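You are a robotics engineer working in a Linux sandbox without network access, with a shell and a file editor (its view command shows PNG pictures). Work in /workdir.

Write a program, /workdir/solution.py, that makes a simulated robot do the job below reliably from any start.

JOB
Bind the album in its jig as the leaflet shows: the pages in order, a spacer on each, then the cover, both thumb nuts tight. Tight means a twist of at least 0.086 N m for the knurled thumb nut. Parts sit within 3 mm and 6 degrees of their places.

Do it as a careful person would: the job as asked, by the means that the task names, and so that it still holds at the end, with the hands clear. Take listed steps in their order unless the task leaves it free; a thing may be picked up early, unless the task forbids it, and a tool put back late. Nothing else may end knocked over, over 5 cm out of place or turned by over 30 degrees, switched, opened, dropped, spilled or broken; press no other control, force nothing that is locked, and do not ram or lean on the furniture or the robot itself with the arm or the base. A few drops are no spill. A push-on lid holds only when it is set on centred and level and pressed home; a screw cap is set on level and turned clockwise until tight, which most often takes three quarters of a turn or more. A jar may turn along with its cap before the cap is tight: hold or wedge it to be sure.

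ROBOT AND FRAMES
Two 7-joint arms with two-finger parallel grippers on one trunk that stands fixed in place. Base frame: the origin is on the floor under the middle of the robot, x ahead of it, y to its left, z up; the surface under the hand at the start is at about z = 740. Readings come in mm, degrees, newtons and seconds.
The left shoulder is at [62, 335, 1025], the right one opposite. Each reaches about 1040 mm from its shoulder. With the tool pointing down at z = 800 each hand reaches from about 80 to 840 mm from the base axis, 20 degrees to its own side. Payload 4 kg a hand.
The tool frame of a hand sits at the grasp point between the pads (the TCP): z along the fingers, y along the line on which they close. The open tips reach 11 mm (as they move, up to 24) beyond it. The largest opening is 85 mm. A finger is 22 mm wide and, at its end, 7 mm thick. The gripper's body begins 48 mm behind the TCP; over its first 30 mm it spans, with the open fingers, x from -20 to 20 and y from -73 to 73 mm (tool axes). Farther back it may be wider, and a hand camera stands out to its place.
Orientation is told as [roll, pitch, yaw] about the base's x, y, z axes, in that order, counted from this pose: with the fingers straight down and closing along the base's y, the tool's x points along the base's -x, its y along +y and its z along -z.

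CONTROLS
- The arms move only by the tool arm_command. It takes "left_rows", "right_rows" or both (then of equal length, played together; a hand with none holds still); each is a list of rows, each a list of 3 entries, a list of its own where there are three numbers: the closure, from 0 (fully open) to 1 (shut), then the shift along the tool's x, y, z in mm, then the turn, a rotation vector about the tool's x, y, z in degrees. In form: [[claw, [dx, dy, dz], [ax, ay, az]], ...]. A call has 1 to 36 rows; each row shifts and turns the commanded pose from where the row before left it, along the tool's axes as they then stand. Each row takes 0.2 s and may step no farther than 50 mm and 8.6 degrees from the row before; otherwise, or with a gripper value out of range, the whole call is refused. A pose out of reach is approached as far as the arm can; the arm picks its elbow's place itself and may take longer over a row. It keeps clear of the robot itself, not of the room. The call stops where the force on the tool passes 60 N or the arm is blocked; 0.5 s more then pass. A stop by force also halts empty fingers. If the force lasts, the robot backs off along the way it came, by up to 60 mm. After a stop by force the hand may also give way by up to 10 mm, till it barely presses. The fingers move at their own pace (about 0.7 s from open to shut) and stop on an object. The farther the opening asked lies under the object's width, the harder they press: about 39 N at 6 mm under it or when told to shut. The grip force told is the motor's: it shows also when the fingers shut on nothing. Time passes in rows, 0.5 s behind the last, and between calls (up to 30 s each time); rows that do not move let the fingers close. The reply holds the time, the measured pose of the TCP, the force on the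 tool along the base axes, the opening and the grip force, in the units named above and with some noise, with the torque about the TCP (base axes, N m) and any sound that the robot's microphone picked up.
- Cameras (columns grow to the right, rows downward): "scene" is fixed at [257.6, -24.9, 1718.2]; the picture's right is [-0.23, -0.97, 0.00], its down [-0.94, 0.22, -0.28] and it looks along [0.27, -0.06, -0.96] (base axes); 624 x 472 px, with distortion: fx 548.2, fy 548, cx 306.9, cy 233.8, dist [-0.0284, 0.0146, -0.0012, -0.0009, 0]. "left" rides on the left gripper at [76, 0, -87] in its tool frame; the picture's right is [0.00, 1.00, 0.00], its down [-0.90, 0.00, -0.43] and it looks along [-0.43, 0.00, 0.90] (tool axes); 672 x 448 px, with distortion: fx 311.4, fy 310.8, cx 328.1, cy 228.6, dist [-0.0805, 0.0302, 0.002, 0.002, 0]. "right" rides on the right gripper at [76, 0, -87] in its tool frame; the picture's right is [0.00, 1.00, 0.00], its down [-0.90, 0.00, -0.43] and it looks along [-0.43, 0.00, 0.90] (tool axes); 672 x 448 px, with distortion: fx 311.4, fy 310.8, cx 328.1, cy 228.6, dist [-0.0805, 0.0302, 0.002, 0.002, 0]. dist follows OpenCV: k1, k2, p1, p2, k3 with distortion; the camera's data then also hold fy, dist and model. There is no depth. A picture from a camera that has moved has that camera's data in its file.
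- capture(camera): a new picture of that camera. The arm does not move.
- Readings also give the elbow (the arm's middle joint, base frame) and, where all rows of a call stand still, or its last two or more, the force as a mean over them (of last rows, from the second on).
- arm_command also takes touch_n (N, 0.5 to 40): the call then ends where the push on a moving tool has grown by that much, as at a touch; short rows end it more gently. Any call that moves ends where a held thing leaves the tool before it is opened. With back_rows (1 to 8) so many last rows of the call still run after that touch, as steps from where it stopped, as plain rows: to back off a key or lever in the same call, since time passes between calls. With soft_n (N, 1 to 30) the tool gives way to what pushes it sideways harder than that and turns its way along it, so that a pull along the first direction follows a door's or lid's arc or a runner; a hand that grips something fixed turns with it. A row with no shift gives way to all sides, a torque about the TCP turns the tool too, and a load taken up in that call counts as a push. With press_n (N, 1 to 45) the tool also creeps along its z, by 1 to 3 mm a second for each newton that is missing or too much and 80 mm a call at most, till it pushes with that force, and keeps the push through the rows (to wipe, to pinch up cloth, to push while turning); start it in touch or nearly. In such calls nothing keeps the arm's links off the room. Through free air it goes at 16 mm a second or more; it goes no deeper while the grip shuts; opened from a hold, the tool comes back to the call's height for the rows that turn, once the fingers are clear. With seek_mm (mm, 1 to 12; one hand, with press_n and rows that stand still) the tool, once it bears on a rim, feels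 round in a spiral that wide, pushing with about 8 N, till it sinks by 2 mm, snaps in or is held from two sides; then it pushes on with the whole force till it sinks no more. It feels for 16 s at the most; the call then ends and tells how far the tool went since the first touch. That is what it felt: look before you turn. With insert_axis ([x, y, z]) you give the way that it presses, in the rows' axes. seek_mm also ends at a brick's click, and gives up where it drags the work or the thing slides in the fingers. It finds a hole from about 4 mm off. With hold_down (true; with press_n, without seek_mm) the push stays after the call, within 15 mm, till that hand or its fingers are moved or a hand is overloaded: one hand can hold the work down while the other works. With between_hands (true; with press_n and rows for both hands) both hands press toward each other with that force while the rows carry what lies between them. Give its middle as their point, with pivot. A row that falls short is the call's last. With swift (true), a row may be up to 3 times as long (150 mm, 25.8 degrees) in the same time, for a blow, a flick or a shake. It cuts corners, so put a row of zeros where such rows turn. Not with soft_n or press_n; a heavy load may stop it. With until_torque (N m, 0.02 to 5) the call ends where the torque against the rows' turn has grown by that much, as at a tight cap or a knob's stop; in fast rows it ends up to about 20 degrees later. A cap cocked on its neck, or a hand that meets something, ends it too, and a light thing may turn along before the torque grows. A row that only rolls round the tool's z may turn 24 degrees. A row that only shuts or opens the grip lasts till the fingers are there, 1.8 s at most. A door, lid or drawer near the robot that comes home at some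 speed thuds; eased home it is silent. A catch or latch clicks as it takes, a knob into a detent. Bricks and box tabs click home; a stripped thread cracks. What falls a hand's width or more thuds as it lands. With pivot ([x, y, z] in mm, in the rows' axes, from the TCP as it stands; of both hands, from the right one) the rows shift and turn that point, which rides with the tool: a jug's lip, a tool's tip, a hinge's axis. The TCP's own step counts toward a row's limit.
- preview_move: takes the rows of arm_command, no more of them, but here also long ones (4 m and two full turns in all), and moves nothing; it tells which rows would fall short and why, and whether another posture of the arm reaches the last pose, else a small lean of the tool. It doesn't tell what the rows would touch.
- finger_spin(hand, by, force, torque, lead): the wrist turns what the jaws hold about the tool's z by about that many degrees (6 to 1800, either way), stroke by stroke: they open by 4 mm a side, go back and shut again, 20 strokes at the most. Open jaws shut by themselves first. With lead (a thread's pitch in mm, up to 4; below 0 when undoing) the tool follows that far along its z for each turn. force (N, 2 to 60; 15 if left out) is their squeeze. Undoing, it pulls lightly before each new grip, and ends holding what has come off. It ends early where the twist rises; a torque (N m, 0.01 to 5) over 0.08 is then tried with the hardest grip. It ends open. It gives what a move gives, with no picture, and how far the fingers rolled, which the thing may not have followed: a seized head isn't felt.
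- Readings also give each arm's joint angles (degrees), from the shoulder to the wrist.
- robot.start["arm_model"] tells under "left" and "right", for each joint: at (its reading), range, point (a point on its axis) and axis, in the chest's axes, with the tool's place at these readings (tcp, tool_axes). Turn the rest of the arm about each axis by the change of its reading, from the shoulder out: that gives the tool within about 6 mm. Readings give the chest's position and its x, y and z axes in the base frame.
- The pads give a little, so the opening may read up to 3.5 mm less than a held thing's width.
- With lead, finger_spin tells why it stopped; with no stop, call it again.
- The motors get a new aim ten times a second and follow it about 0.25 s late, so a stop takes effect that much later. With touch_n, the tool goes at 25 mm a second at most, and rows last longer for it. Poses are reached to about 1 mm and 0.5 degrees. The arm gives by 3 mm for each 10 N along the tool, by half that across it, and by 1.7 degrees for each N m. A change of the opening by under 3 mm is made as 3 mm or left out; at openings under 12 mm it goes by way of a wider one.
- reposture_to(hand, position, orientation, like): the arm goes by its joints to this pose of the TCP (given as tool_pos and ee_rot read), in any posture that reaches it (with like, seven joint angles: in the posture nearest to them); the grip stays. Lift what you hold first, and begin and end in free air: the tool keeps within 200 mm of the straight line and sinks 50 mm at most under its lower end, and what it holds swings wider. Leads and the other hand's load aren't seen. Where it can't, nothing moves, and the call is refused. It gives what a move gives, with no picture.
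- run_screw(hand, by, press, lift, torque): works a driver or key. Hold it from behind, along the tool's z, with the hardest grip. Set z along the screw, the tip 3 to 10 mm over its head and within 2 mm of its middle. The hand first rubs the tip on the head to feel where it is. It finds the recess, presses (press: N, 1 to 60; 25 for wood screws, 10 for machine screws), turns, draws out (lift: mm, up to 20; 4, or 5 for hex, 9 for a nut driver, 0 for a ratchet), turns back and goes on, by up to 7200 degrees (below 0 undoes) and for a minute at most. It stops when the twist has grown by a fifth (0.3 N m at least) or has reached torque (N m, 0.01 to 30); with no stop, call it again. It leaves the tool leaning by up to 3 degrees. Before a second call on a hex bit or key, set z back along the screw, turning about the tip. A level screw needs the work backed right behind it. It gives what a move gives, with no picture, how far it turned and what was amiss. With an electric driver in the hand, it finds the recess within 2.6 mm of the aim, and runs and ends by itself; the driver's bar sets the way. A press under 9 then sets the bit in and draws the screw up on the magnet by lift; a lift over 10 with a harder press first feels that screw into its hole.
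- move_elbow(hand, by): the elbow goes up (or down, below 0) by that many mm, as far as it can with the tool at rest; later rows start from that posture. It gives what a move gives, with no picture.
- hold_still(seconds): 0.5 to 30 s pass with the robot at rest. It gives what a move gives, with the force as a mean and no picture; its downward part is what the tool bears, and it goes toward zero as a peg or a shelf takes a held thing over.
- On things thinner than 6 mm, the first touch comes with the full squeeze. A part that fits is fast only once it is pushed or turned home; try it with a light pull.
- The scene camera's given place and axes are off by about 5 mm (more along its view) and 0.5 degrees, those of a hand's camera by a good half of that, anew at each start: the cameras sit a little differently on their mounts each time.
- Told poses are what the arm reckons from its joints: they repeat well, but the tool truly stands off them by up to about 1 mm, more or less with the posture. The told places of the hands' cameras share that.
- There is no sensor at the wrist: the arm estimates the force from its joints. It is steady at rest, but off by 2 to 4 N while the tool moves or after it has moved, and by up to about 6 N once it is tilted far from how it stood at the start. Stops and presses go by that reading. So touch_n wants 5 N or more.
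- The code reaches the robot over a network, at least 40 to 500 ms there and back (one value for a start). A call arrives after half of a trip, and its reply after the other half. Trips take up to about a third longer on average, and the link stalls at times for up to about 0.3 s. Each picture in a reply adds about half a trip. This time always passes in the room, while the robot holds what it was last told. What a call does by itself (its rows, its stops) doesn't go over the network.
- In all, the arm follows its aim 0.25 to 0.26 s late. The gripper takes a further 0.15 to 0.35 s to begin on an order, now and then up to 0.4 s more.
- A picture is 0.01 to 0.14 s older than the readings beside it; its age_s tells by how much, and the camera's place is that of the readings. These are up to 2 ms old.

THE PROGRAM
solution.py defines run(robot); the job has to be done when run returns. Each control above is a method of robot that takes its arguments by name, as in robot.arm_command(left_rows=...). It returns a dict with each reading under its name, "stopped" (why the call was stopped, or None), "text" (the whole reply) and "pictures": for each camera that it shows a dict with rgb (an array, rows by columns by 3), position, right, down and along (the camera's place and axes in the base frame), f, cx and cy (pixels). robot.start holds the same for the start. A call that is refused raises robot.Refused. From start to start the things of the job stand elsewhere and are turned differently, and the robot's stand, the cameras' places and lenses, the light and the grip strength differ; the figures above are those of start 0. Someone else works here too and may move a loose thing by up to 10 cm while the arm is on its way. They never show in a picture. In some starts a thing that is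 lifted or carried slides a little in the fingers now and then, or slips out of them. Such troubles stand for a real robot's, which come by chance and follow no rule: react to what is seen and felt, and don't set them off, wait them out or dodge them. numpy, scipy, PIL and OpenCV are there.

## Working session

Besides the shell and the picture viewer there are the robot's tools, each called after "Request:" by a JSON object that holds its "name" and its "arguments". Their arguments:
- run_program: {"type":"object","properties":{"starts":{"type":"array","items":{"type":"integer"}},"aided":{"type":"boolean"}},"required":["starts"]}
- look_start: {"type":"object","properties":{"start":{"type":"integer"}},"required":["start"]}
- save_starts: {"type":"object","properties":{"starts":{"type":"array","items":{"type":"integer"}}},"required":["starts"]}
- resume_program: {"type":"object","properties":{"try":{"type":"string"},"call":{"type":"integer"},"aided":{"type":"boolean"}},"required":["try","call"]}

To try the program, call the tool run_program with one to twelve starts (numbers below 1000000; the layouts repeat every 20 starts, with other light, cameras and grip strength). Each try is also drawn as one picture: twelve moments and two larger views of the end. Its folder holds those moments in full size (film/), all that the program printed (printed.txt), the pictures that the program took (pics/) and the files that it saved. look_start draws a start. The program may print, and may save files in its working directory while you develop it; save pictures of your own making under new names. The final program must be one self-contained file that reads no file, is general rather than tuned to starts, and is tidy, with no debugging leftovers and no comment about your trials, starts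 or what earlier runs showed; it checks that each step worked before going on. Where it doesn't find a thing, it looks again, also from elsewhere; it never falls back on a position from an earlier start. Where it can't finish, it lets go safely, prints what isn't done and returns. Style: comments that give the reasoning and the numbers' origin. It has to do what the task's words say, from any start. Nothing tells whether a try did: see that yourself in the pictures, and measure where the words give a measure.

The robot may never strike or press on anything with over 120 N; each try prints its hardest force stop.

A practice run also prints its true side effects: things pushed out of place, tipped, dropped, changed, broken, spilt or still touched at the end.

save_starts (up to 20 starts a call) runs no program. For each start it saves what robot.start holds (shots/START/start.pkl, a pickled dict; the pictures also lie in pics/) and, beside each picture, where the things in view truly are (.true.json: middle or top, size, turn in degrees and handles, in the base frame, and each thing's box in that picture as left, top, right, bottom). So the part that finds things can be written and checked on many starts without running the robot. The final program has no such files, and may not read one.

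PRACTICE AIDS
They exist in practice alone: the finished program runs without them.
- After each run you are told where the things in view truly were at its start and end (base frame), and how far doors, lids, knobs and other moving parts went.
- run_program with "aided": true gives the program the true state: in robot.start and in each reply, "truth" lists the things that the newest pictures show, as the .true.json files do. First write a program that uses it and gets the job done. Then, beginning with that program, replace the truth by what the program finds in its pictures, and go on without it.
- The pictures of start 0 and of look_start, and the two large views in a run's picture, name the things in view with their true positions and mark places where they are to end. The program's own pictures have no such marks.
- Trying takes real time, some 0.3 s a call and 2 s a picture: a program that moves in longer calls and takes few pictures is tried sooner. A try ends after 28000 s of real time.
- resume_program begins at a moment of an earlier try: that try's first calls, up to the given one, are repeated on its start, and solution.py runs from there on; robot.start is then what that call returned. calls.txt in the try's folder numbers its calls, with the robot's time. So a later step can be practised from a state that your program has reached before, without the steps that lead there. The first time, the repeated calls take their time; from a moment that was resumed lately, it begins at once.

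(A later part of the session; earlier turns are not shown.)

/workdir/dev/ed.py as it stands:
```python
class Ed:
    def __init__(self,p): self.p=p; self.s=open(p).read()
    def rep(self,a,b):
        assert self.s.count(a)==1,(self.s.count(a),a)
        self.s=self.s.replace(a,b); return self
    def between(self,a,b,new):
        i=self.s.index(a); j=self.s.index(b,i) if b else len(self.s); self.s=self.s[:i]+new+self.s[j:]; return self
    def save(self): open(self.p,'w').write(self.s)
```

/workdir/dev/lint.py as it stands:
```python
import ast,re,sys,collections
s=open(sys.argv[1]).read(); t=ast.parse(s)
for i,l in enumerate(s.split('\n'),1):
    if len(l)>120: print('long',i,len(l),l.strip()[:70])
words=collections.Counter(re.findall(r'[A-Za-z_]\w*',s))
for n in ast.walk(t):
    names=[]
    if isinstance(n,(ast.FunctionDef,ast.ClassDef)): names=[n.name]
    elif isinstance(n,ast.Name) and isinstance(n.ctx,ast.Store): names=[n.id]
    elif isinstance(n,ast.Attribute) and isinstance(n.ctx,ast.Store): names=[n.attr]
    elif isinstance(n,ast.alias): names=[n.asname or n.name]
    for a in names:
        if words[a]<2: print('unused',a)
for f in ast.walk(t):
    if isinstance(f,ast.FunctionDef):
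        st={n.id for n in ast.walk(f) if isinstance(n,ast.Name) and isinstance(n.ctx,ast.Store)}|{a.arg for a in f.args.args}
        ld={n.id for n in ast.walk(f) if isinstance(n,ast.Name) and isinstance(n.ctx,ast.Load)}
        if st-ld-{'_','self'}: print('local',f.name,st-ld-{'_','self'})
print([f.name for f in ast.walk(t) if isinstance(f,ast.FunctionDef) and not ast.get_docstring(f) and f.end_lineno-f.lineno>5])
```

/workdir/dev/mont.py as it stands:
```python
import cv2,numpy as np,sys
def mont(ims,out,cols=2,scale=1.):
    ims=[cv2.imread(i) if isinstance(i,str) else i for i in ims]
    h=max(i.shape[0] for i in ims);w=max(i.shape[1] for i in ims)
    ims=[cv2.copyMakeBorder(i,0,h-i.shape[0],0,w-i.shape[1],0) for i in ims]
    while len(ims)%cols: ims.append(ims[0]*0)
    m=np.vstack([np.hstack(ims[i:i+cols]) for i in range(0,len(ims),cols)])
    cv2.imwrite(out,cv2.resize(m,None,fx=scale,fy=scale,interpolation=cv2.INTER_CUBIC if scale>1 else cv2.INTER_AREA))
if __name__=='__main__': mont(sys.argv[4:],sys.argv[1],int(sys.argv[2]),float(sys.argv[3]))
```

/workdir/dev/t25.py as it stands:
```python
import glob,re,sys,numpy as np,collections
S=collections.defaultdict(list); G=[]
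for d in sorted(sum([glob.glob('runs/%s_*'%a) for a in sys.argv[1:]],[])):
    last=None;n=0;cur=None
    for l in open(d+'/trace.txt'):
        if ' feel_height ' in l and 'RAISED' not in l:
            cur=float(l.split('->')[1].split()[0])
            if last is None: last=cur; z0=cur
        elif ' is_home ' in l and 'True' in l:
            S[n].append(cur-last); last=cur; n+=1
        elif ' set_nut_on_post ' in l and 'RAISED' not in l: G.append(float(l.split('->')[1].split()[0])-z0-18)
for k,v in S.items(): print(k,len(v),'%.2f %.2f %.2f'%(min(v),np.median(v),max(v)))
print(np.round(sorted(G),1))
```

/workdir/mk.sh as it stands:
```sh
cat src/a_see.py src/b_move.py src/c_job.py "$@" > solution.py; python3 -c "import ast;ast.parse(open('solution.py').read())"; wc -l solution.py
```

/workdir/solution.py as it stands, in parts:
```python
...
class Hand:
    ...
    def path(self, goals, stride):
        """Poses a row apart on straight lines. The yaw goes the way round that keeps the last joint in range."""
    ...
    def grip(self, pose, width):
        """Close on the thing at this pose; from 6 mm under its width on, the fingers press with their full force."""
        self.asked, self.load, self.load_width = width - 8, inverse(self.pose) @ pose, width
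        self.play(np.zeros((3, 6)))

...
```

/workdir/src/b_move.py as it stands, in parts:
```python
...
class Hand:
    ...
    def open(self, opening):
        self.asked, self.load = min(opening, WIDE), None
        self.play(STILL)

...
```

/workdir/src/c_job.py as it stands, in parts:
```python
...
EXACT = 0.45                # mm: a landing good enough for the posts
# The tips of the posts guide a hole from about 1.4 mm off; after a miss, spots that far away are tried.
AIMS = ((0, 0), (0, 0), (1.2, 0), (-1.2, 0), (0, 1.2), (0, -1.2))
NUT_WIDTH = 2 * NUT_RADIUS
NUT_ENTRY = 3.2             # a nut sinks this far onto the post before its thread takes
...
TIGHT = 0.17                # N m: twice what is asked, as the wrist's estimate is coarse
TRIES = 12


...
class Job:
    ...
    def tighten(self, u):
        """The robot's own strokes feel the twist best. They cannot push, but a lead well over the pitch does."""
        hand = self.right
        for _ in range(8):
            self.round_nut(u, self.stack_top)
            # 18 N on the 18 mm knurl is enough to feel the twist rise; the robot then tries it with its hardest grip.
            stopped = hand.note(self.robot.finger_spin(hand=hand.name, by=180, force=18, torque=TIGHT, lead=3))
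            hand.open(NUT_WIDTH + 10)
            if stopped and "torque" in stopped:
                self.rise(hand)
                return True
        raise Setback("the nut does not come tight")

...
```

```bash
cd /workdir && cat > dev/t27.py <<'E'
import glob,re,sys,numpy as np,collections
for d in sorted(sum([glob.glob('runs/%s_*'%a) for a in sys.argv[1:]],[])):
    P=[];N=[];n=0;g=0;jig=None;last=None;off=[]
    for l in open(d+'/trace.txt'):
        if l.startswith('   calib'): jig=np.array(re.findall(r'-?\d+\.\d*',l)[:6],float)
        if ' pick_part ' in l: n=-1
        elif ' see_in_hand ' in l: n+=1
        elif ' thread_on_posts ' in l: P.append(str(n)+('x' if 'RAISED' in l else ''))
        elif ' pick_nut ' in l: g=0
        elif ' gauge_nut ' in l and 'RAISED' not in l: g+=1; lx=float(re.findall(r'-?\d+\.\d*',l)[0])
        elif l.startswith('   stop'): last=np.array(re.findall(r'-?\d+\.\d*',l)[:2],float)
        elif ' set_nut_on_post ' in l:
            N.append(str(g)+('x' if 'RAISED' in l else ''))
            if 'RAISED' not in l:
                nut=last-lx*np.array([np.cos(np.radians(150)),np.sin(np.radians(150))])*-1*-1
                r=nut-jig[:2]; r[0]-=36*np.sign(r[0]); off.append(np.round(r,1))
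    print(d[5:],'parts',' '.join(P),' nuts',' '.join(N),*off)
E
python3 dev/t27.py 025 033 034
```

```text
025_start100 parts 1 1 1 1 1 1 1  nuts 1 1 [-1.4  1.1] [-1.2  1.2]
025_start102 parts 1 1 1 1 1 1 1  nuts 1 1 [0.5 0.1] [-1.6  1.6]
025_start103 parts 0x 1 2 1 1 1 1  nuts 1 1 [-2.5  1.3] [-1.   0.2]
025_start106 parts 1 1 1 1 1 1 1  nuts 1 1 [-2.3  1.6] [-4.8  2.8]
025_start108 parts 1 1 1 1 1 1 1  nuts 1 1 [ 0.8 -0.1] [-0.3  0.1]
025_start110 parts 2 1 1 1 1 1 1  nuts 1 1 [-2.1  0.8] [-1.5  1. ]
025_start111 parts 1 1 2 1 1 1 1  nuts 1 1 [-1.5  0.8] [-3.9  1.6]
025_start112 parts 1 1 1 1 1 1 1  nuts 1 1 [-3.   1.8] [-2.7  1.5]
025_start113 parts 1 1 1 1 1 1 1  nuts 1 0x 1 [0.6 0.2] [0.1 0.3]
025_start114 parts 1 1 1 1 1 1 1  nuts 1 1 [-0.7  0.3] [-1.4  0.8]
025_start115 parts 1 2 1 1 1 1 1  nuts 1 6x 6x 6x 6x 6x 6x 6x 6x 6x 6x 6x 6x [-1.7  1.5]
025_start116 parts 1 1 1 1 1 1 1  nuts 1 1 [-1.3  0.5] [-0.4  1. ]
033_start115 parts 1 2 1 1 1 1 1  nuts 1 1 [-2.8  1.2] [-0.9  0.9]
033_start117 parts 4 4 1 2 1 1 2  nuts 1 2 [-2.3  1.4] [-3.4  1.8]
033_start118 parts 1 1 1 1 1 1 1  nuts 1 1 [-0.2  0.2] [ 1.5 -0.7]
033_start119 parts 1 1 1 1 1 1 1  nuts 4 1 [ 0.5 -0.2] [-0.1 -0.3]
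033_start120 parts 1 1 1 1 1 1 1  nuts 1 1 [-1.1  0.9] [-2.6  1.9]
033_start121 parts 1 1 1 1 1 1 1  nuts 1 1 [-1.7  1.4] [-1.9  1.1]
033_start122 parts 1 1 2 1 1 1 1  nuts 1 3 [ 0.9 -0.9] [0.1 0.5]
033_start123 parts 1 3 1 2 1 1 1  nuts 1 1 [ 1.4 -0.7] [ 1.2 -0.1]
033_start124 parts 1 1 1 1 1 1 1  nuts 1 1 [ 0.4 -0.2] [ 2.1 -0.4]
033_start125 parts 4 2 1 1 1 1 1  nuts 1 1 [-2.2  1. ] [-0.4  0.6]
033_start126 parts 1 1 1 1 1 1 1  nuts 1 1 [-0.2  0.1] [0.5 0.5]
033_start129 parts 2 1 1 2 1 1 1  nuts 1 1 [ 4.2 -1.9] [ 3.2 -1.8]
034_start200 parts 1 1 1 1 1 1 1  nuts 1 1 [ 0.6 -0.3] [-1.6  1. ]
034_start201 parts 1 1 1 1 1 1 1  nuts 1 2 [ 2.1 -0.7] [ 3.4 -1.7]
034_start202 parts 3x 1 4 2 1 1 2  nuts 1 2 [-1.8  1.4] [-3.5  1.8]
034_start203 parts 2 1 1 1 1 1 1  nuts 1 1 [-2.6  2.3] [-4.3  1.8]
034_start204 parts 0x 1 1 1 1 1 1 1  nuts 1 1 [0.7 0. ] [-2.1  0.8]
034_start205 parts 1 1 1 1 1 1 1  nuts 1 1 [-2.5  1.8] [-2.6  1.2]
034_start206 parts 1 1 1 1 1 1 1  nuts 1 1 [-0.1  0.9] [ 0.1 -0.3]
034_start207 parts 1 1 0x 1 1 1 1 1  nuts 1 6 [-1.8  0.1] [-1.2 -0. ]
034_start208 parts 1 1 1 1 1 0x 1 1  nuts 1 1 [-2.8  1.4] [-2.7  1.8]
034_start209 parts 4 2 1 4 1 1 1 2  nuts 1 1 [-1.9  0.7] [-3.2  1.4]
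034_start210 parts 0x 1 1 1 1 1 1  nuts 1 1 [-2.   1.5] [-4.3  2.9]
034_start211 parts 1 1 1 1 1 1 1  nuts 2 6x 3 [ 1.1 -0.1] [ 1.4 -0.3]
```

```bash
cd /workdir && for r in 202 204 207 208 210; do echo == $r; grep -v "^   look\|^   blob\|^   fit" runs/034_start$r/trace.txt | grep -B3 -A9 "^[0-9]* [a-z_]* RAISED" | grep -v "stack RAISED\|fasten RAISED\|is_home  -> False" | sed 's/stopped in row [0-9]* (right hand): //' | cut -c1-170 | head -26; done
```

```text
== 202
   stop right the force on the tool changed by as much as was asked; the  [625.6, -128.6, 803.6] [-2.3, -0.5, 1.1] [0.02, -0.36, -0.03] 54.0
   stop right the held thing left the tool; the commanded pose is now the [625.4, -128.6, 811.5] [-1.3, -0.1, 2.0] [0.07, -0.13, 0.06] 43.2
   MOVE FAILED the fingers do not hold it goal [ 625.6  -128.6   811.6   179.8     0.16   -0.31] at [ 625.4  -128.6   811.5   179.8     0.16   -0.31] miss 0.2 [7.0, 55.4,
108 thread_on_posts RAISED the fingers do not hold it
112 inspect_part (pink page [ 623.13 -110.4   758.36   -0.01   -0.18   -0.1 ] True) -> ([ 622.92 -109.55  762.81    0.31   -0.6    -0.26])
   stop right the force on the tool changed by as much as was asked; the  [621.8, -110.9, 785.9] [-1.8, -0.1, 1.3] [0.08, -0.16, -0.08] 0.0
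119 feel_height ([ 621.36 -110.67  760.36] 762.81 762.36 6.00) -> 761.83
119 is_home  -> True
119 stack (pink page) -> True
122 inspect_part (spacer [622.66  68.42 760.35   0.     0.     0.  ] True) -> ([621.49  67.41 762.21  -0.09  -0.82  -0.09])
131 pick_part  -> None ['load', '[  -0.85    0.     17.29 -179.9    -0.29    0.31]']
131 see_in_hand  -> None ['load', '[ -2.08   0.73  17.41 179.99  -0.09  -1.03]']
== 204
92 see_in_hand  -> None ['load', '[ -1.43 -18.74  13.96 179.9    0.11  -0.2 ]']
   stop right the held thing left the tool; the commanded pose is now the [522.8, -129.4, 810.0] [-0.6, 0.0, 1.0] [-0.04, -0.31, 0.01] 42.9
   MOVE FAILED the fingers do not hold it goal [ 521.77 -129.78  809.74 -179.92   -0.16    0.22] at [ 522.8  -129.4   810.   -179.9     0.47    0.16] miss 1.1 [1.6, 47.9,
95 thread_on_posts RAISED the fingers do not hold it
100 inspect_part (pink page [ 521.44 -110.63  757.53    0.     -0.03   -0.37] True) -> ([ 520.78 -121.05  761.68   -0.29   -0.16   -0.14])
111 pick_part  -> None ['load', '[  0.18 -27.    22.17 179.9   -0.26  -0.16]']
111 see_in_hand  -> None ['load', '[   0.09  -26.74   23.51 -179.88    0.29    0.35]']
113 see_in_hand  -> None ['load', '[   0.01  -26.67   23.7  -179.98    0.38    0.23]']
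124 thread_on_posts  -> None
124 stack (pink page) -> False
128 inspect_part (pink page [ 520.27 -111.02  761.53   -0.02    0.01    0.03] True) -> ([ 520.98 -110.27  761.74   -0.29   -0.07   -0.23])
   stop right the force on the tool changed by as much as was asked; the  [520.0, -111.1, 785.5] [0.6, -0.6, 2.4] [0.07, 0.01, 0.03] 0.0
--
576 inspect_part (album [ 520.27 -111.02  777.53   -0.02    0.01    0.03] True) -> ([ 520.72 -110.8   777.13   -0.61    0.35    1.69])
576 seat_album  -> True
582 inspect_nut ([ 334.39 -363.05  753.62    0.      0.      0.  ]) -> ([ 334.5  -359.7   755.43    0.      0.      0.  ])
593 pick_nut RAISED the fingers do not hold it
602 inspect_nut ([ 334.6  -359.6   757.53    0.      0.      0.  ]) -> ([ 346.96 -458.68  754.86    0.      0.      0.  ])
607 inspect_nut ([ 346.96 -458.68  754.86    0.      0.      0.  ]) -> ([ 346.63 -458.6   755.04    0.      0.      0.  ])
618 pick_nut  -> 0 ['load', '[  -0.52    0.     19.87 -173.71  -46.71    0.11]']
   stop right the force on the tool changed by as much as was asked; the  [520.0, -110.5, 804.5] [-0.4, -1.0, 2.6] [0.07, -0.07, -0.05] 17.2
627 gauge_nut  -> None ['load', '[ -1.25   0.    20.62  46.59 173.6   -0.12]']
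   stop right the force on the tool changed by as much as was asked; the  [483.3, -110.8, 808.0] [-0.5, -0.4, 1.8] [-0.03, -0.12, 0.04] 17.2
632 set_nut_on_post  -> None ['load', '[ -1.25   0.    20.62  46.59 173.6   -0.12]']
765 run_down (-36.00 782.33) -> None
   spin ['fingers rolled: 180.0'] False
== 207
157 see_in_hand  -> None ['load', '[  -1.39  -23.13   12.23 -179.52    0.08   -0.06]']
   stop right the held thing left the tool; the commanded pose is now the [520.2, 47.8, 810.7] [-0.9, 0.5, 1.3] [-0.08, -0.07, -0.04] 52.7
   MOVE FAILED the fingers do not hold it goal [ 521.74 -133.7   808.77  179.53   -0.44    0.03] at [520.2   47.8  810.7  179.98  -2.67   0.47] miss 181.5 [23.4, 56.4, -3
158 thread_on_posts RAISED the fingers do not hold it
162 inspect_part (green page [519.56  70.96 758.14   0.47  -0.27  -1.65] True) -> ([523.31 115.32 760.18   0.1    0.26  -2.47])
164 inspect_part (green page [523.31 115.32 760.18   0.1    0.26  -2.47] True) -> ([523.43 115.61 760.63   0.25  -0.03  -2.47])
173 pick_part  -> None ['load', '[   1.06  -23.     11.91 -179.6    -0.42   -0.  ]']
173 see_in_hand  -> None ['load', '[  -0.19  -23.1    11.42 -178.42    0.1     0.25]']
175 see_in_hand  -> None ['load', '[  -0.19  -23.08   11.34 -178.39    0.11    0.32]']
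188 thread_on_posts  -> None
188 stack (green page) -> False
189 inspect_part (green page [ 520.46 -110.66  767.14    0.01    0.02   -0.23] True) -> ([ 521.7  -110.83  767.62   -0.     -0.07   -0.09])
== 208
293 see_in_hand  -> None ['load', '[  -1.03    0.29   20.22 -178.95    0.13  -18.44]']
   stop left stopped in row 6 (left hand): the held thing left the tool; the commanded pose is now the  [666.9, 102.2, 817.0] [0.4, -1.5, -0.3] [0.26, 0.17, 0.07] 8.4
   MOVE FAILED the fingers do not hold it goal [668.2  -60.72 815.98 178.96  -0.36  18.45] at [ 666.9   102.2   817.   -178.94    0.14  -18.65] miss 162.9 [26.9, 50.7, 8.
295 thread_on_posts RAISED the fingers do not hold it
308 inspect_part (spacer [670.06 101.94 757.98   0.19  -0.13   0.01] True) -> ([670.57 166.08 761.34  -1.72  -0.04  -0.1 ])
318 inspect_part (spacer [670.57 166.08 761.34  -1.72  -0.04  -0.1 ] True) -> ([670.29 165.83 762.13   0.24  -1.18   0.17])
328 pick_part  -> None ['load', '[  -1.22    0.     19.65 -178.9    -0.5   -19.28]']
328 see_in_hand  -> None ['load', '[  -1.65    0.31   20.97 -178.82   -0.18  -18.26]']
331 see_in_hand  -> None ['load', '[  -1.65    0.31   20.92 -178.73   -0.22  -18.23]']
338 thread_on_posts  -> None
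338 stack (spacer) -> False
348 inspect_part (spacer [671.32 -61.05 774.98   0.02  -0.01  -0.15] True) -> ([671.63 -60.52 779.79  -0.58  -3.99  -0.23])
--
629 inspect_part (album [671.32 -61.05 777.98   0.02  -0.01  -0.15] True) -> ([672.47 -62.01 777.98   0.56  -0.09   0.27])
629 seat_album  -> True
634 inspect_nut ([517.75 -42.92 754.03   0.     0.     0.  ]) -> ([518.5  -42.53 756.73   0.     0.     0.  ])
643 pick_nut RAISED the fingers do not hold it
650 inspect_nut ([518.39 -42.49 757.98   0.4    0.3   -0.  ]) -> ([568.95  29.7  753.63   0.     0.     0.  ])
655 inspect_nut ([568.95  29.7  753.63   0.     0.     0.  ]) -> ([567.77  28.94 756.46   0.     0.     0.  ])
666 pick_nut  -> 0 ['load', '[  -0.61    0.     19.04 -173.75  -46.56    0.11]']
   stop right the force on the tool changed by as much as was asked; the  [671.1, -61.1, 805.4] [-1.1, 0.2, 1.6] [0.0, -0.01, 0.17] 17.3
674 gauge_nut  -> None ['load', '[  -1.89    0.     21.34  -46.26 -173.71    0.2 ]']
   stop right the force on the tool changed by as much as was asked; the  [634.3, -60.2, 810.2] [-0.2, 2.7, 1.2] [-0.47, -0.1, 0.09] 17.3
683 set_nut_on_post  -> None ['load', '[  -1.89    0.     21.34  -46.26 -173.71    0.2 ]']
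818 run_down (-36.00 782.78) -> None
   spin ['fingers rolled: 180.0'] False
== 210
85 see_in_hand  -> None ['load', '[  -0.91  -19.14   14.36 -179.64    0.32   -0.01]']
   stop right the held thing left the tool; the commanded pose is now the [521.6, -79.3, 809.7] [-0.9, -1.9, 0.0] [0.54, -0.21, -0.09] 46.1
   MOVE FAILED the fingers do not hold it goal [521.8  -79.95 810.02 179.61  -0.1    0.06] at [521.6  -79.3  809.7  179.6    0.16  -0.16] miss 0.8 [6.7, 51.0, -39.3, 86.6
88 thread_on_posts RAISED the fingers do not hold it
92 inspect_part (pink page [520.63 -60.26 757.67  -0.04   0.11   0.3 ] True) -> ([520.59 -60.19 761.95  -0.23  -0.26  -0.09])
   stop right the force on the tool changed by as much as was asked; the  [521.8, -60.6, 785.8] [-0.1, -1.7, 1.0] [0.4, 0.15, -0.03] 0.0
99 feel_height ([520.93 -60.9  759.67] 761.95 761.67 6.00) -> 761.77
99 is_home  -> True
99 stack (pink page) -> True
102 inspect_part (spacer [521.51 117.97 759.55   0.     0.     0.  ] True) -> ([521.18 117.02 761.58   0.3   -0.97   0.1 ])
111 pick_part  -> None ['load', '[  0.04   0.    16.62 179.9   -0.16  -0.31]']
111 see_in_hand  -> None ['load', '[  -0.52   -0.14   17.34 -179.91    0.17    0.64]']
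```

```bash
cd /workdir && cat > dev/p36.py <<'E'
import sys; sys.path.insert(0,'dev')
from ed import Ed
e=Ed('src/c_job.py')
e.between('# The tips of the posts guide a hole','NUT_WIDTH = ','''# The tips of the posts guide a hole from about 1 mm off, and arm and camera together may err
# by twice that. So after two misses, spots on two rings round the post are tried.
AIMS = ((0, 0), (0, 0), (1.2, 0), (-1.2, 0), (0, 1.2), (0, -1.2),
        (1.5, 1.5), (-1.5, -1.5), (1.5, -1.5), (-1.5, 1.5), (2.4, 0), (-2.4, 0), (0, 2.4), (0, -2.4))
''')
e.rep('''            # 18 N on the 18 mm knurl is enough to feel the twist rise; the robot then tries it with its hardest grip.
''','')
e.rep('by=180, force=18, torque=TIGHT','by=180, force=SQUEEZE, torque=TIGHT')
e.rep('''TRIES = 12
''','''SQUEEZE = 30.0              # N: two pads on the 9 mm radius then pass that twist even at a friction of a third
TRIES = 12
''')
e.save()
E
python3 dev/p36.py && sh mk.sh && python3 dev/lint.py solution.py && sh mk.sh dev/debug.py
```

```text
1369 solution.py
['run', '__init__', '__init__', '__init__', '__init__', '__init__']
1434 solution.py
```

Request:
{"name": "run_program", "arguments": {"starts": [212,213,214,215,216,217,218,219,231,229,222,227], "aided": false}}

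```text
start 212: the program ran to its end; ended at 841 s after 361 calls; force stops 0; side effects: none; picture: runs/036_start212/film.png
truly, at the start (base frame, mm): pink album page middle [670.0, -352.0, 760.0], turned -88.0 degrees; spacer strip middle [670.0, 67.0, 759.0], turned -90.0 degrees; green album page middle [670.0, 141.0, 760.0], turned -92.0 degrees; spacer strip middle [670.0, 220.0, 759.0], turned -90.0 degrees; yellow album page middle [670.0, -6.0, 760.0], turned -89.0 degrees; spacer strip middle [670.0, -428.0, 759.0], turned -90.0 degrees; front cover middle [670.0, -255.0, 759.0], turned -91.0 degrees; knurled thumb nut middle [563.0, -66.0, 754.0], turned -5.0 degrees; knurled thumb nut middle [539.0, -373.0, 754.0], turned -161.0 degrees; album project board middle [630.0, -130.0, 750.0], turned -90.0 degrees; back cover middle [670.0, -130.0, 771.0], turned -90.0 degrees
truly, at the end (base frame, mm): pink album page middle [671.0, -133.0, 762.0], turned -89.0 degrees; green album page middle [671.0, -133.0, 767.0], turned -90.0 degrees; spacer strip middle [670.0, -111.0, 773.0], turned -89.0 degrees; yellow album page middle [671.0, -134.0, 772.0], turned -89.0 degrees; front cover middle [671.0, -130.0, 776.0], turned -89.0 degrees; knurled thumb nut middle [707.0, -110.0, 784.0], turned 102.0 degrees; knurled thumb nut middle [635.0, -111.0, 784.0], turned -56.0 degrees
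The album is bound.

start 213: the program ran to its end; ended at 926 s after 415 calls; force stops 0; side effects: none; picture: runs/036_start213/film.png
truly, at the start (base frame, mm): pink album page middle [620.0, -352.0, 760.0], turned -88.0 degrees; spacer strip middle [620.0, 67.0, 759.0], turned -90.0 degrees; green album page middle [620.0, 141.0, 760.0], turned -92.0 degrees; spacer strip middle [620.0, 220.0, 759.0], turned -90.0 degrees; yellow album page middle [620.0, -6.0, 760.0], turned -89.0 degrees; spacer strip middle [620.0, -428.0, 759.0], turned -90.0 degrees; front cover middle [620.0, -255.0, 759.0], turned -91.0 degrees; knurled thumb nut middle [534.0, -277.0, 754.0], turned 87.0 degrees; knurled thumb nut middle [605.0, -496.0, 754.0], turned 4.0 degrees; album project board middle [580.0, -130.0, 750.0], turned -90.0 degrees; back cover middle [620.0, -130.0, 771.0], turned -90.0 degrees
truly, at the end (base frame, mm): pink album page middle [621.0, -133.0, 762.0], turned -89.0 degrees; green album page middle [621.0, -134.0, 767.0], turned -89.0 degrees; spacer strip middle [620.0, -111.0, 773.0], turned -89.0 degrees; yellow album page middle [621.0, -134.0, 772.0], turned -89.0 degrees; front cover middle [621.0, -130.0, 776.0], turned -89.0 degrees; knurled thumb nut middle [584.0, -111.0, 784.0], turned -77.0 degrees; knurled thumb nut middle [656.0, -110.0, 784.0], turned 119.0 degrees
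Trying again: the fingers do not hold it.
Trying again: the fingers do not hold it.
The album is bound.

start 214: the program ran to its end; ended at 852 s after 393 calls; force stops 0; side effects: none; picture: runs/036_start214/film.png
truly, at the start (base frame, mm): pink album page middle [570.0, -302.0, 760.0], turned -88.0 degrees; spacer strip middle [570.0, 117.0, 759.0], turned -90.0 degrees; green album page middle [570.0, 191.0, 760.0], turned -92.0 degrees; spacer strip middle [570.0, 270.0, 759.0], turned -90.0 degrees; yellow album page middle [570.0, 44.0, 760.0], turned -89.0 degrees; spacer strip middle [570.0, -378.0, 759.0], turned -90.0 degrees; front cover middle [570.0, -205.0, 759.0], turned -91.0 degrees; knurled thumb nut middle [632.0, -415.0, 754.0], turned -65.0 degrees; knurled thumb nut middle [457.0, -63.0, 754.0], turned -157.0 degrees; back cover middle [570.0, -80.0, 771.0], turned -90.0 degrees; album project board middle [530.0, -80.0, 750.0], turned -90.0 degrees; album leaflet middle [845.0, -172.0, 873.0], turned -89.0 degrees
truly, at the end (base frame, mm): pink album page middle [569.0, -83.0, 762.0], turned -90.0 degrees; green album page middle [570.0, -83.0, 767.0], turned -89.0 degrees; spacer strip middle [570.0, -61.0, 773.0], turned -90.0 degrees; yellow album page middle [571.0, -84.0, 772.0], turned -89.0 degrees; front cover middle [571.0, -80.0, 776.0], turned -89.0 degrees; knurled thumb nut middle [606.0, -61.0, 784.0], turned 43.0 degrees; knurled thumb nut middle [534.0, -60.0, 784.0], turned -51.0 degrees
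Trying again: the fingers do not hold it.
Trying again: the fingers do not hold it.
The album is bound.

start 215: the program ran to its end; ended at 820 s after 373 calls; force stops 0; side effects: none; picture: runs/036_start215/film.png
truly, at the start (base frame, mm): pink album page middle [520.0, -402.0, 760.0], turned -88.0 degrees; spacer strip middle [520.0, 17.0, 759.0], turned -90.0 degrees; green album page middle [520.0, 91.0, 760.0], turned -92.0 degrees; spacer strip middle [520.0, 170.0, 759.0], turned -90.0 degrees; yellow album page middle [520.0, -56.0, 760.0], turned -89.0 degrees; spacer strip middle [520.0, -478.0, 759.0], turned -90.0 degrees; front cover middle [520.0, -305.0, 759.0], turned -91.0 degrees; knurled thumb nut middle [389.0, -21.0, 754.0], turned 78.0 degrees; knurled thumb nut middle [417.0, -479.0, 754.0], turned -145.0 degrees; back cover middle [520.0, -180.0, 771.0], turned -90.0 degrees; album leaflet middle [809.0, -99.0, 873.0], turned -103.0 degrees; album project board middle [480.0, -180.0, 750.0], turned -90.0 degrees
truly, at the end (base frame, mm): pink album page middle [521.0, -184.0, 762.0], turned -89.0 degrees; spacer strip middle [520.0, -161.0, 763.0], turned -89.0 degrees; green album page middle [521.0, -184.0, 767.0], turned -89.0 degrees; yellow album page middle [521.0, -184.0, 772.0], turned -89.0 degrees; front cover middle [521.0, -180.0, 776.0], turned -89.0 degrees; knurled thumb nut middle [484.0, -161.0, 784.0], turned -172.0 degrees
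The album is bound.

start 216: the program ran to its end; ended at 809 s after 367 calls; force stops 0; side effects: none; picture: runs/036_start216/film.png
truly, at the start (base frame, mm): pink album page middle [670.0, -302.0, 760.0], turned -88.0 degrees; spacer strip middle [670.0, 117.0, 759.0], turned -90.0 degrees; green album page middle [670.0, 191.0, 760.0], turned -92.0 degrees; spacer strip middle [670.0, 270.0, 759.0], turned -90.0 degrees; yellow album page middle [670.0, 44.0, 760.0], turned -89.0 degrees; spacer strip middle [670.0, -378.0, 759.0], turned -90.0 degrees; front cover middle [670.0, -205.0, 759.0], turned -91.0 degrees; knurled thumb nut middle [553.0, -116.0, 754.0], turned 44.0 degrees; knurled thumb nut middle [495.0, -150.0, 754.0], turned -22.0 degrees; album project board middle [630.0, -80.0, 750.0], turned -90.0 degrees; back cover middle [670.0, -80.0, 771.0], turned -90.0 degrees
truly, at the end (base frame, mm): pink album page middle [670.0, -84.0, 762.0], turned -89.0 degrees; green album page middle [671.0, -84.0, 767.0], turned -88.0 degrees; spacer strip middle [670.0, -61.0, 773.0], turned -88.0 degrees; yellow album page middle [671.0, -84.0, 772.0], turned -88.0 degrees; front cover middle [671.0, -80.0, 776.0], turned -89.0 degrees; knurled thumb nut middle [634.0, -61.0, 784.0], turned 152.0 degrees; knurled thumb nut middle [706.0, -60.0, 784.0], turned 83.0 degrees
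The album is bound.

start 217: the program ran to its end; ended at 938 s after 398 calls; force stops 0; side effects: none; picture: runs/036_start217/film.png
truly, at the start (base frame, mm): pink album page middle [670.0, -302.0, 760.0], turned -88.0 degrees; spacer strip middle [670.0, 117.0, 759.0], turned -90.0 degrees; green album page middle [670.0, 191.0, 760.0], turned -92.0 degrees; spacer strip middle [670.0, 270.0, 759.0], turned -90.0 degrees; yellow album page middle [670.0, 44.0, 760.0], turned -89.0 degrees; spacer strip middle [670.0, -378.0, 759.0], turned -90.0 degrees; front cover middle [670.0, -205.0, 759.0], turned -91.0 degrees; knurled thumb nut middle [513.0, 72.0, 754.0], turned -140.0 degrees; knurled thumb nut middle [497.0, -147.0, 754.0], turned 164.0 degrees; album project board middle [630.0, -80.0, 750.0], turned -90.0 degrees; back cover middle [670.0, -80.0, 771.0], turned -90.0 degrees
truly, at the end (base frame, mm): pink album page middle [671.0, -84.0, 762.0], turned -89.0 degrees; spacer strip middle [671.0, -61.0, 763.0], turned -89.0 degrees; green album page middle [671.0, -83.0, 767.0], turned -89.0 degrees; spacer strip middle [670.0, -61.0, 773.0], turned -88.0 degrees; yellow album page middle [671.0, -84.0, 772.0], turned -88.0 degrees; spacer strip middle [670.0, -61.0, 768.0], turned -89.0 degrees; front cover middle [671.0, -80.0, 776.0], turned -89.0 degrees; knurled thumb nut middle [635.0, -61.0, 784.0], turned -31.0 degrees; knurled thumb nut middle [707.0, -60.0, 784.0], turned -127.0 degrees
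Trying again: the fingers do not hold it.
The album is bound.

start 218: the program ran to its end; ended at 805 s after 373 calls; force stops 0; side effects: none; picture: runs/036_start218/film.png
truly, at the start (base frame, mm): pink album page middle [570.0, -302.0, 760.0], turned -88.0 degrees; spacer strip middle [570.0, 117.0, 759.0], turned -90.0 degrees; green album page middle [570.0, 191.0, 760.0], turned -92.0 degrees; spacer strip middle [570.0, 270.0, 759.0], turned -90.0 degrees; yellow album page middle [570.0, 44.0, 760.0], turned -89.0 degrees; spacer strip middle [570.0, -378.0, 759.0], turned -90.0 degrees; front cover middle [570.0, -205.0, 759.0], turned -91.0 degrees; knurled thumb nut middle [381.0, -229.0, 754.0], turned -5.0 degrees; knurled thumb nut middle [484.0, 11.0, 754.0], turned -10.0 degrees; back cover middle [570.0, -80.0, 771.0], turned -90.0 degrees; album project board middle [530.0, -80.0, 750.0], turned -90.0 degrees; album leaflet middle [836.0, -15.0, 873.0], turned -82.0 degrees
truly, at the end (base frame, mm): pink album page middle [570.0, -84.0, 762.0], turned -89.0 degrees; green album page middle [570.0, -83.0, 767.0], turned -89.0 degrees; spacer strip middle [570.0, -61.0, 773.0], turned -88.0 degrees; yellow album page middle [571.0, -84.0, 772.0], turned -88.0 degrees; front cover middle [571.0, -80.0, 776.0], turned -89.0 degrees; knurled thumb nut middle [606.0, -60.0, 784.0], turned 105.0 degrees; knurled thumb nut middle [534.0, -61.0, 784.0], turned 103.0 degrees
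The album is bound.

start 219: the program ran to its end; ended at 943 s after 363 calls; force stops 0; side effects: none; picture: runs/036_start219/film.png
truly, at the start (base frame, mm): pink album page middle [570.0, -302.0, 760.0], turned -88.0 degrees; spacer strip middle [570.0, 117.0, 759.0], turned -90.0 degrees; green album page middle [570.0, 191.0, 760.0], turned -92.0 degrees; spacer strip middle [570.0, 270.0, 759.0], turned -90.0 degrees; yellow album page middle [570.0, 44.0, 760.0], turned -89.0 degrees; spacer strip middle [570.0, -378.0, 759.0], turned -90.0 degrees; front cover middle [570.0, -205.0, 759.0], turned -91.0 degrees; knurled thumb nut middle [650.0, -420.0, 754.0], turned -145.0 degrees; knurled thumb nut middle [582.0, -435.0, 754.0], turned -108.0 degrees; album project board middle [530.0, -80.0, 750.0], turned -90.0 degrees; back cover middle [570.0, -80.0, 771.0], turned -90.0 degrees
truly, at the end (base frame, mm): pink album page middle [571.0, -84.0, 762.0], turned -90.0 degrees; green album page middle [571.0, -84.0, 767.0], turned -89.0 degrees; spacer strip middle [571.0, -61.0, 773.0], turned -89.0 degrees; yellow album page middle [572.0, -84.0, 772.0], turned -89.0 degrees; front cover middle [571.0, -80.0, 776.0], turned -89.0 degrees; knurled thumb nut middle [535.0, -61.0, 784.0], turned -61.0 degrees; knurled thumb nut middle [607.0, -60.0, 784.0], turned -2.0 degrees
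The album is bound.

start 231: the program ran to its end; ended at 814 s after 378 calls; force stops 0; side effects: none; picture: runs/036_start231/film.png
truly, at the start (base frame, mm): pink album page middle [520.0, -402.0, 760.0], turned -88.0 degrees; spacer strip middle [520.0, 17.0, 759.0], turned -90.0 degrees; green album page middle [520.0, 91.0, 760.0], turned -92.0 degrees; spacer strip middle [520.0, 170.0, 759.0], turned -90.0 degrees; yellow album page middle [520.0, -56.0, 760.0], turned -89.0 degrees; spacer strip middle [520.0, -478.0, 759.0], turned -90.0 degrees; front cover middle [520.0, -305.0, 759.0], turned -91.0 degrees; knurled thumb nut middle [373.0, -47.0, 754.0], turned 152.0 degrees; knurled thumb nut middle [324.0, -408.0, 754.0], turned -24.0 degrees; album project board middle [480.0, -180.0, 750.0], turned -90.0 degrees; back cover middle [520.0, -180.0, 771.0], turned -90.0 degrees; album leaflet middle [803.0, -234.0, 873.0], turned -98.0 degrees
truly, at the end (base frame, mm): pink album page middle [520.0, -185.0, 762.0], turned -91.0 degrees; spacer strip middle [521.0, -161.0, 763.0], turned -91.0 degrees; green album page middle [521.0, -185.0, 767.0], turned -90.0 degrees; yellow album page middle [521.0, -184.0, 772.0], turned -89.0 degrees; front cover middle [521.0, -180.0, 776.0], turned -89.0 degrees; knurled thumb nut middle [484.0, -161.0, 784.0], turned -140.0 degrees; knurled thumb nut middle [556.0, -161.0, 784.0], turned 91.0 degrees
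Trying again: the fingers do not hold it.
The album is bound.

start 229: the program ran to its end; ended at 961 s after 414 calls; force stops 0; side effects: none; picture: runs/036_start229/film.png
truly, at the start (base frame, mm): pink album page middle [520.0, -352.0, 760.0], turned -88.0 degrees; spacer strip middle [520.0, 67.0, 759.0], turned -90.0 degrees; green album page middle [520.0, 141.0, 760.0], turned -92.0 degrees; spacer strip middle [520.0, 220.0, 759.0], turned -90.0 degrees; yellow album page middle [520.0, -6.0, 760.0], turned -89.0 degrees; spacer strip middle [520.0, -428.0, 759.0], turned -90.0 degrees; front cover middle [520.0, -255.0, 759.0], turned -91.0 degrees; knurled thumb nut middle [407.0, -436.0, 754.0], turned -164.0 degrees; knurled thumb nut middle [306.0, -225.0, 749.0], turned -86.0 degrees; back cover middle [520.0, -130.0, 771.0], turned -90.0 degrees; album project board middle [480.0, -130.0, 750.0], turned -90.0 degrees; album leaflet middle [789.0, -112.0, 873.0], turned -84.0 degrees
truly, at the end (base frame, mm): pink album page middle [520.0, -133.0, 762.0], turned -90.0 degrees; spacer strip middle [520.0, -111.0, 763.0], turned -90.0 degrees; green album page middle [521.0, -134.0, 767.0], turned -88.0 degrees; yellow album page middle [521.0, -134.0, 772.0], turned -89.0 degrees; front cover middle [521.0, -130.0, 776.0], turned -89.0 degrees; knurled thumb nut middle [484.0, -111.0, 784.0], turned -44.0 degrees; knurled thumb nut middle [556.0, -110.0, 784.0], turned 93.0 degrees
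The album is bound.

start 222: the program ran to its end; ended at 851 s after 384 calls; force stops 0; side effects: none; picture: runs/036_start222/film.png
truly, at the start (base frame, mm): pink album page middle [620.0, -352.0, 760.0], turned -88.0 degrees; spacer strip middle [620.0, 67.0, 759.0], turned -90.0 degrees; green album page middle [620.0, 141.0, 760.0], turned -92.0 degrees; spacer strip middle [620.0, 220.0, 759.0], turned -90.0 degrees; yellow album page middle [620.0, -6.0, 760.0], turned -89.0 degrees; spacer strip middle [620.0, -428.0, 759.0], turned -90.0 degrees; front cover middle [620.0, -255.0, 759.0], turned -91.0 degrees; knurled thumb nut middle [461.0, -55.0, 754.0], turned -172.0 degrees; knurled thumb nut middle [688.0, -479.0, 754.0], turned 35.0 degrees; back cover middle [620.0, -130.0, 771.0], turned -90.0 degrees; album project board middle [580.0, -130.0, 750.0], turned -90.0 degrees
truly, at the end (base frame, mm): pink album page middle [620.0, -134.0, 762.0], turned -90.0 degrees; green album page middle [621.0, -134.0, 767.0], turned -89.0 degrees; spacer strip middle [620.0, -111.0, 773.0], turned -89.0 degrees; yellow album page middle [621.0, -134.0, 772.0], turned -89.0 degrees; front cover middle [621.0, -130.0, 776.0], turned -89.0 degrees; knurled thumb nut middle [656.0, -110.0, 784.0], turned -99.0 degrees; knurled thumb nut middle [584.0, -111.0, 784.0], turned 105.0 degrees
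Trying again: the fingers do not hold it.
The album is bound.

start 227: the program ran to its end; ended at 830 s after 366 calls; force stops 0; side effects: none; picture: runs/036_start227/film.png
truly, at the start (base frame, mm): pink album page middle [520.0, -352.0, 760.0], turned -88.0 degrees; spacer strip middle [520.0, 67.0, 759.0], turned -90.0 degrees; green album page middle [520.0, 141.0, 760.0], turned -92.0 degrees; spacer strip middle [520.0, 220.0, 759.0], turned -90.0 degrees; yellow album page middle [520.0, -6.0, 760.0], turned -89.0 degrees; spacer strip middle [520.0, -428.0, 759.0], turned -90.0 degrees; front cover middle [520.0, -255.0, 759.0], turned -91.0 degrees; knurled thumb nut middle [396.0, -187.0, 754.0], turned 61.0 degrees; knurled thumb nut middle [330.0, -267.0, 754.0], turned -122.0 degrees; back cover middle [520.0, -130.0, 771.0], turned -90.0 degrees; album project board middle [480.0, -130.0, 750.0], turned -90.0 degrees
truly, at the end (base frame, mm): pink album page middle [521.0, -134.0, 762.0], turned -90.0 degrees; spacer strip middle [521.0, -110.0, 763.0], turned -90.0 degrees; green album page middle [522.0, -134.0, 767.0], turned -89.0 degrees; yellow album page middle [521.0, -133.0, 772.0], turned -89.0 degrees; front cover middle [521.0, -130.0, 776.0], turned -90.0 degrees; knurled thumb nut middle [557.0, -110.0, 784.0], turned 178.0 degrees; knurled thumb nut middle [485.0, -110.0, 784.0], turned -12.0 degrees
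The album is bound.
```

```bash
cd /workdir; for d in runs/036_*; do echo -n "${d#runs/} "; grep "spin\|tighten" $d/trace.txt | sed -e "s/.*rolled: \([-0-9]*\)\..*True/\1!/" -e "s/.*rolled: \([-0-9]*\)\..*False/\1/" -e "s/.*tighten.*/|/" | tr '\n' ' '; grep -c SOUND $d/trace.txt; done; python3 dev/t27.py 036 | cut -d'[' -f1; python3 dev/t22.py 034 036; python3 dev/t25.py 034 036 | head -7; cat > dev/ends.py <<'E'
import sys,glob; sys.path.insert(0,'dev')
from mont import *
ims=[]
for d in sorted(glob.glob('runs/%s_*'%sys.argv[1])):
    f=sorted(glob.glob(d+'/pics/*right*.png'))[-1]; im=cv2.imread(f)[20:330,170:490].copy()
    cv2.putText(im,d.split('start')[1],(5,25),0,.8,(0,0,255),2); ims.append(im)
mont(ims,'pics/ends_%s.png'%sys.argv[1],4)
E
python3 dev/ends.py 036
```

```text
036_start212 180 96! | 180 133! | 23! | 2! | 0
036_start213 180 141! | 180 156! | 2! | 22! | 0
036_start214 180 180 56! | 180 180 55! | 37! | 71! | 0
036_start215 180 180 2! | 180 180 12! | 22! | 48! | 0
036_start216 180 159! | 180 144! | 2! | 18! | 0
036_start217 180 180 18! | 180 180 2! | 22! | 12! | 0
036_start218 180 180 2! | 180 166! | 22! | 23! | 0
036_start219 180 110! | 180 134! | 2! | 3! | 0
036_start222 180 133! | 180 156! | 2! | 18! | 0
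036_start227 180 180 55! | 180 180 72! | 37! | 2! | 0
036_start229 180 180 55! | 180 180 55! | 3! | 32! | 0
036_start231 180 180 55! | 180 180 55! | 2! | 2! | 0
036_start212 parts 1 1 1 1 1 1 1  nuts 1 1 
036_start213 parts 2 1 1 1 1 1 1  nuts 1 0x 1 
036_start214 parts 1 1 1 1 1 1 1x  nuts 1 2 
036_start215 parts 1 1 2 1 1 1 1  nuts 1 1 
036_start216 parts 1 1 1 1 1 1 1  nuts 1 1 
036_start217 parts 2 1 1 1 1 1 1  nuts 1 1 
036_start218 parts 1 1 2 1 1 1 1  nuts 1 1 
036_start219 parts 1 1 1 1 1 1 1  nuts 1 1 
036_start222 parts 1 1 1 1 1 1 1  nuts 1 1 
036_start227 parts 1 1 1 1 1 1 1  nuts 1 1 
036_start229 parts 1 1 1 1 1 1 1  nuts 1 1 
036_start231 parts 1 1 1 1 1 1 1  nuts 1 1 
calib 73 med 0.94 0.6:034/205 0.63:034/205 0.64:034/205 0.73:034/211 0.79:036/212
free page 75 med 1.0 0.92:036/212 0.94:034/205 0.95:034/204 0.98:034/204 0.98:034/211
hand 360 med 0.96 0.77:034/205 0.79:036/217 0.81:034/202 0.83:036/214 0.84:034/202
on page 72 med 0.94 0.84:036/222 0.86:034/202 0.86:036/212 0.88:034/205 0.89:036/229
felt 171 med -0.43 -1.14:034/201 -0.94:034/201 -0.91:034/201 -0.91:034/201 -0.88:034/207
-felt 171 med 0.43 -15.64:034/209 -15.62:034/209 -10.8:034/211 -0.29:034/211 -0.11:034/211
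free spacer 74 med 0.99 0.96:034/205 0.97:034/207 0.97:036/213 0.97:036/216 0.97:036/217
on spacer 73 med 0.83 0.65:036/222 0.66:034/205 0.68:034/208 0.69:034/211 0.7:036/213
free cover 24 med 1.0 0.99:034/204 1.0:034/200 1.0:034/201 1.0:034/202 1.0:034/203
on cover 24 med 0.85 0.76:036/229 0.78:034/205 0.78:034/211 0.81:034/208 0.81:036/217
on album 96 med 0.93 0.82:034/211 0.82:036/229 0.83:034/210 0.84:034/211 0.84:036/227
none 1 med 0 0:036/214green pageTraceback (most recent call last):
  File "/workdir/dev/t25.py", line 11, in <module>
    elif ' set_nut_on_post ' in l and 'RAISED' not in l: G.append(float(l.split('->')[1].split()[0])-z0-18)
                                                                  ~~~~~^^^^^^^^^^^^^^^^^^^^^^^^^^^^^
ValueError: could not convert string to float: 'None'
```

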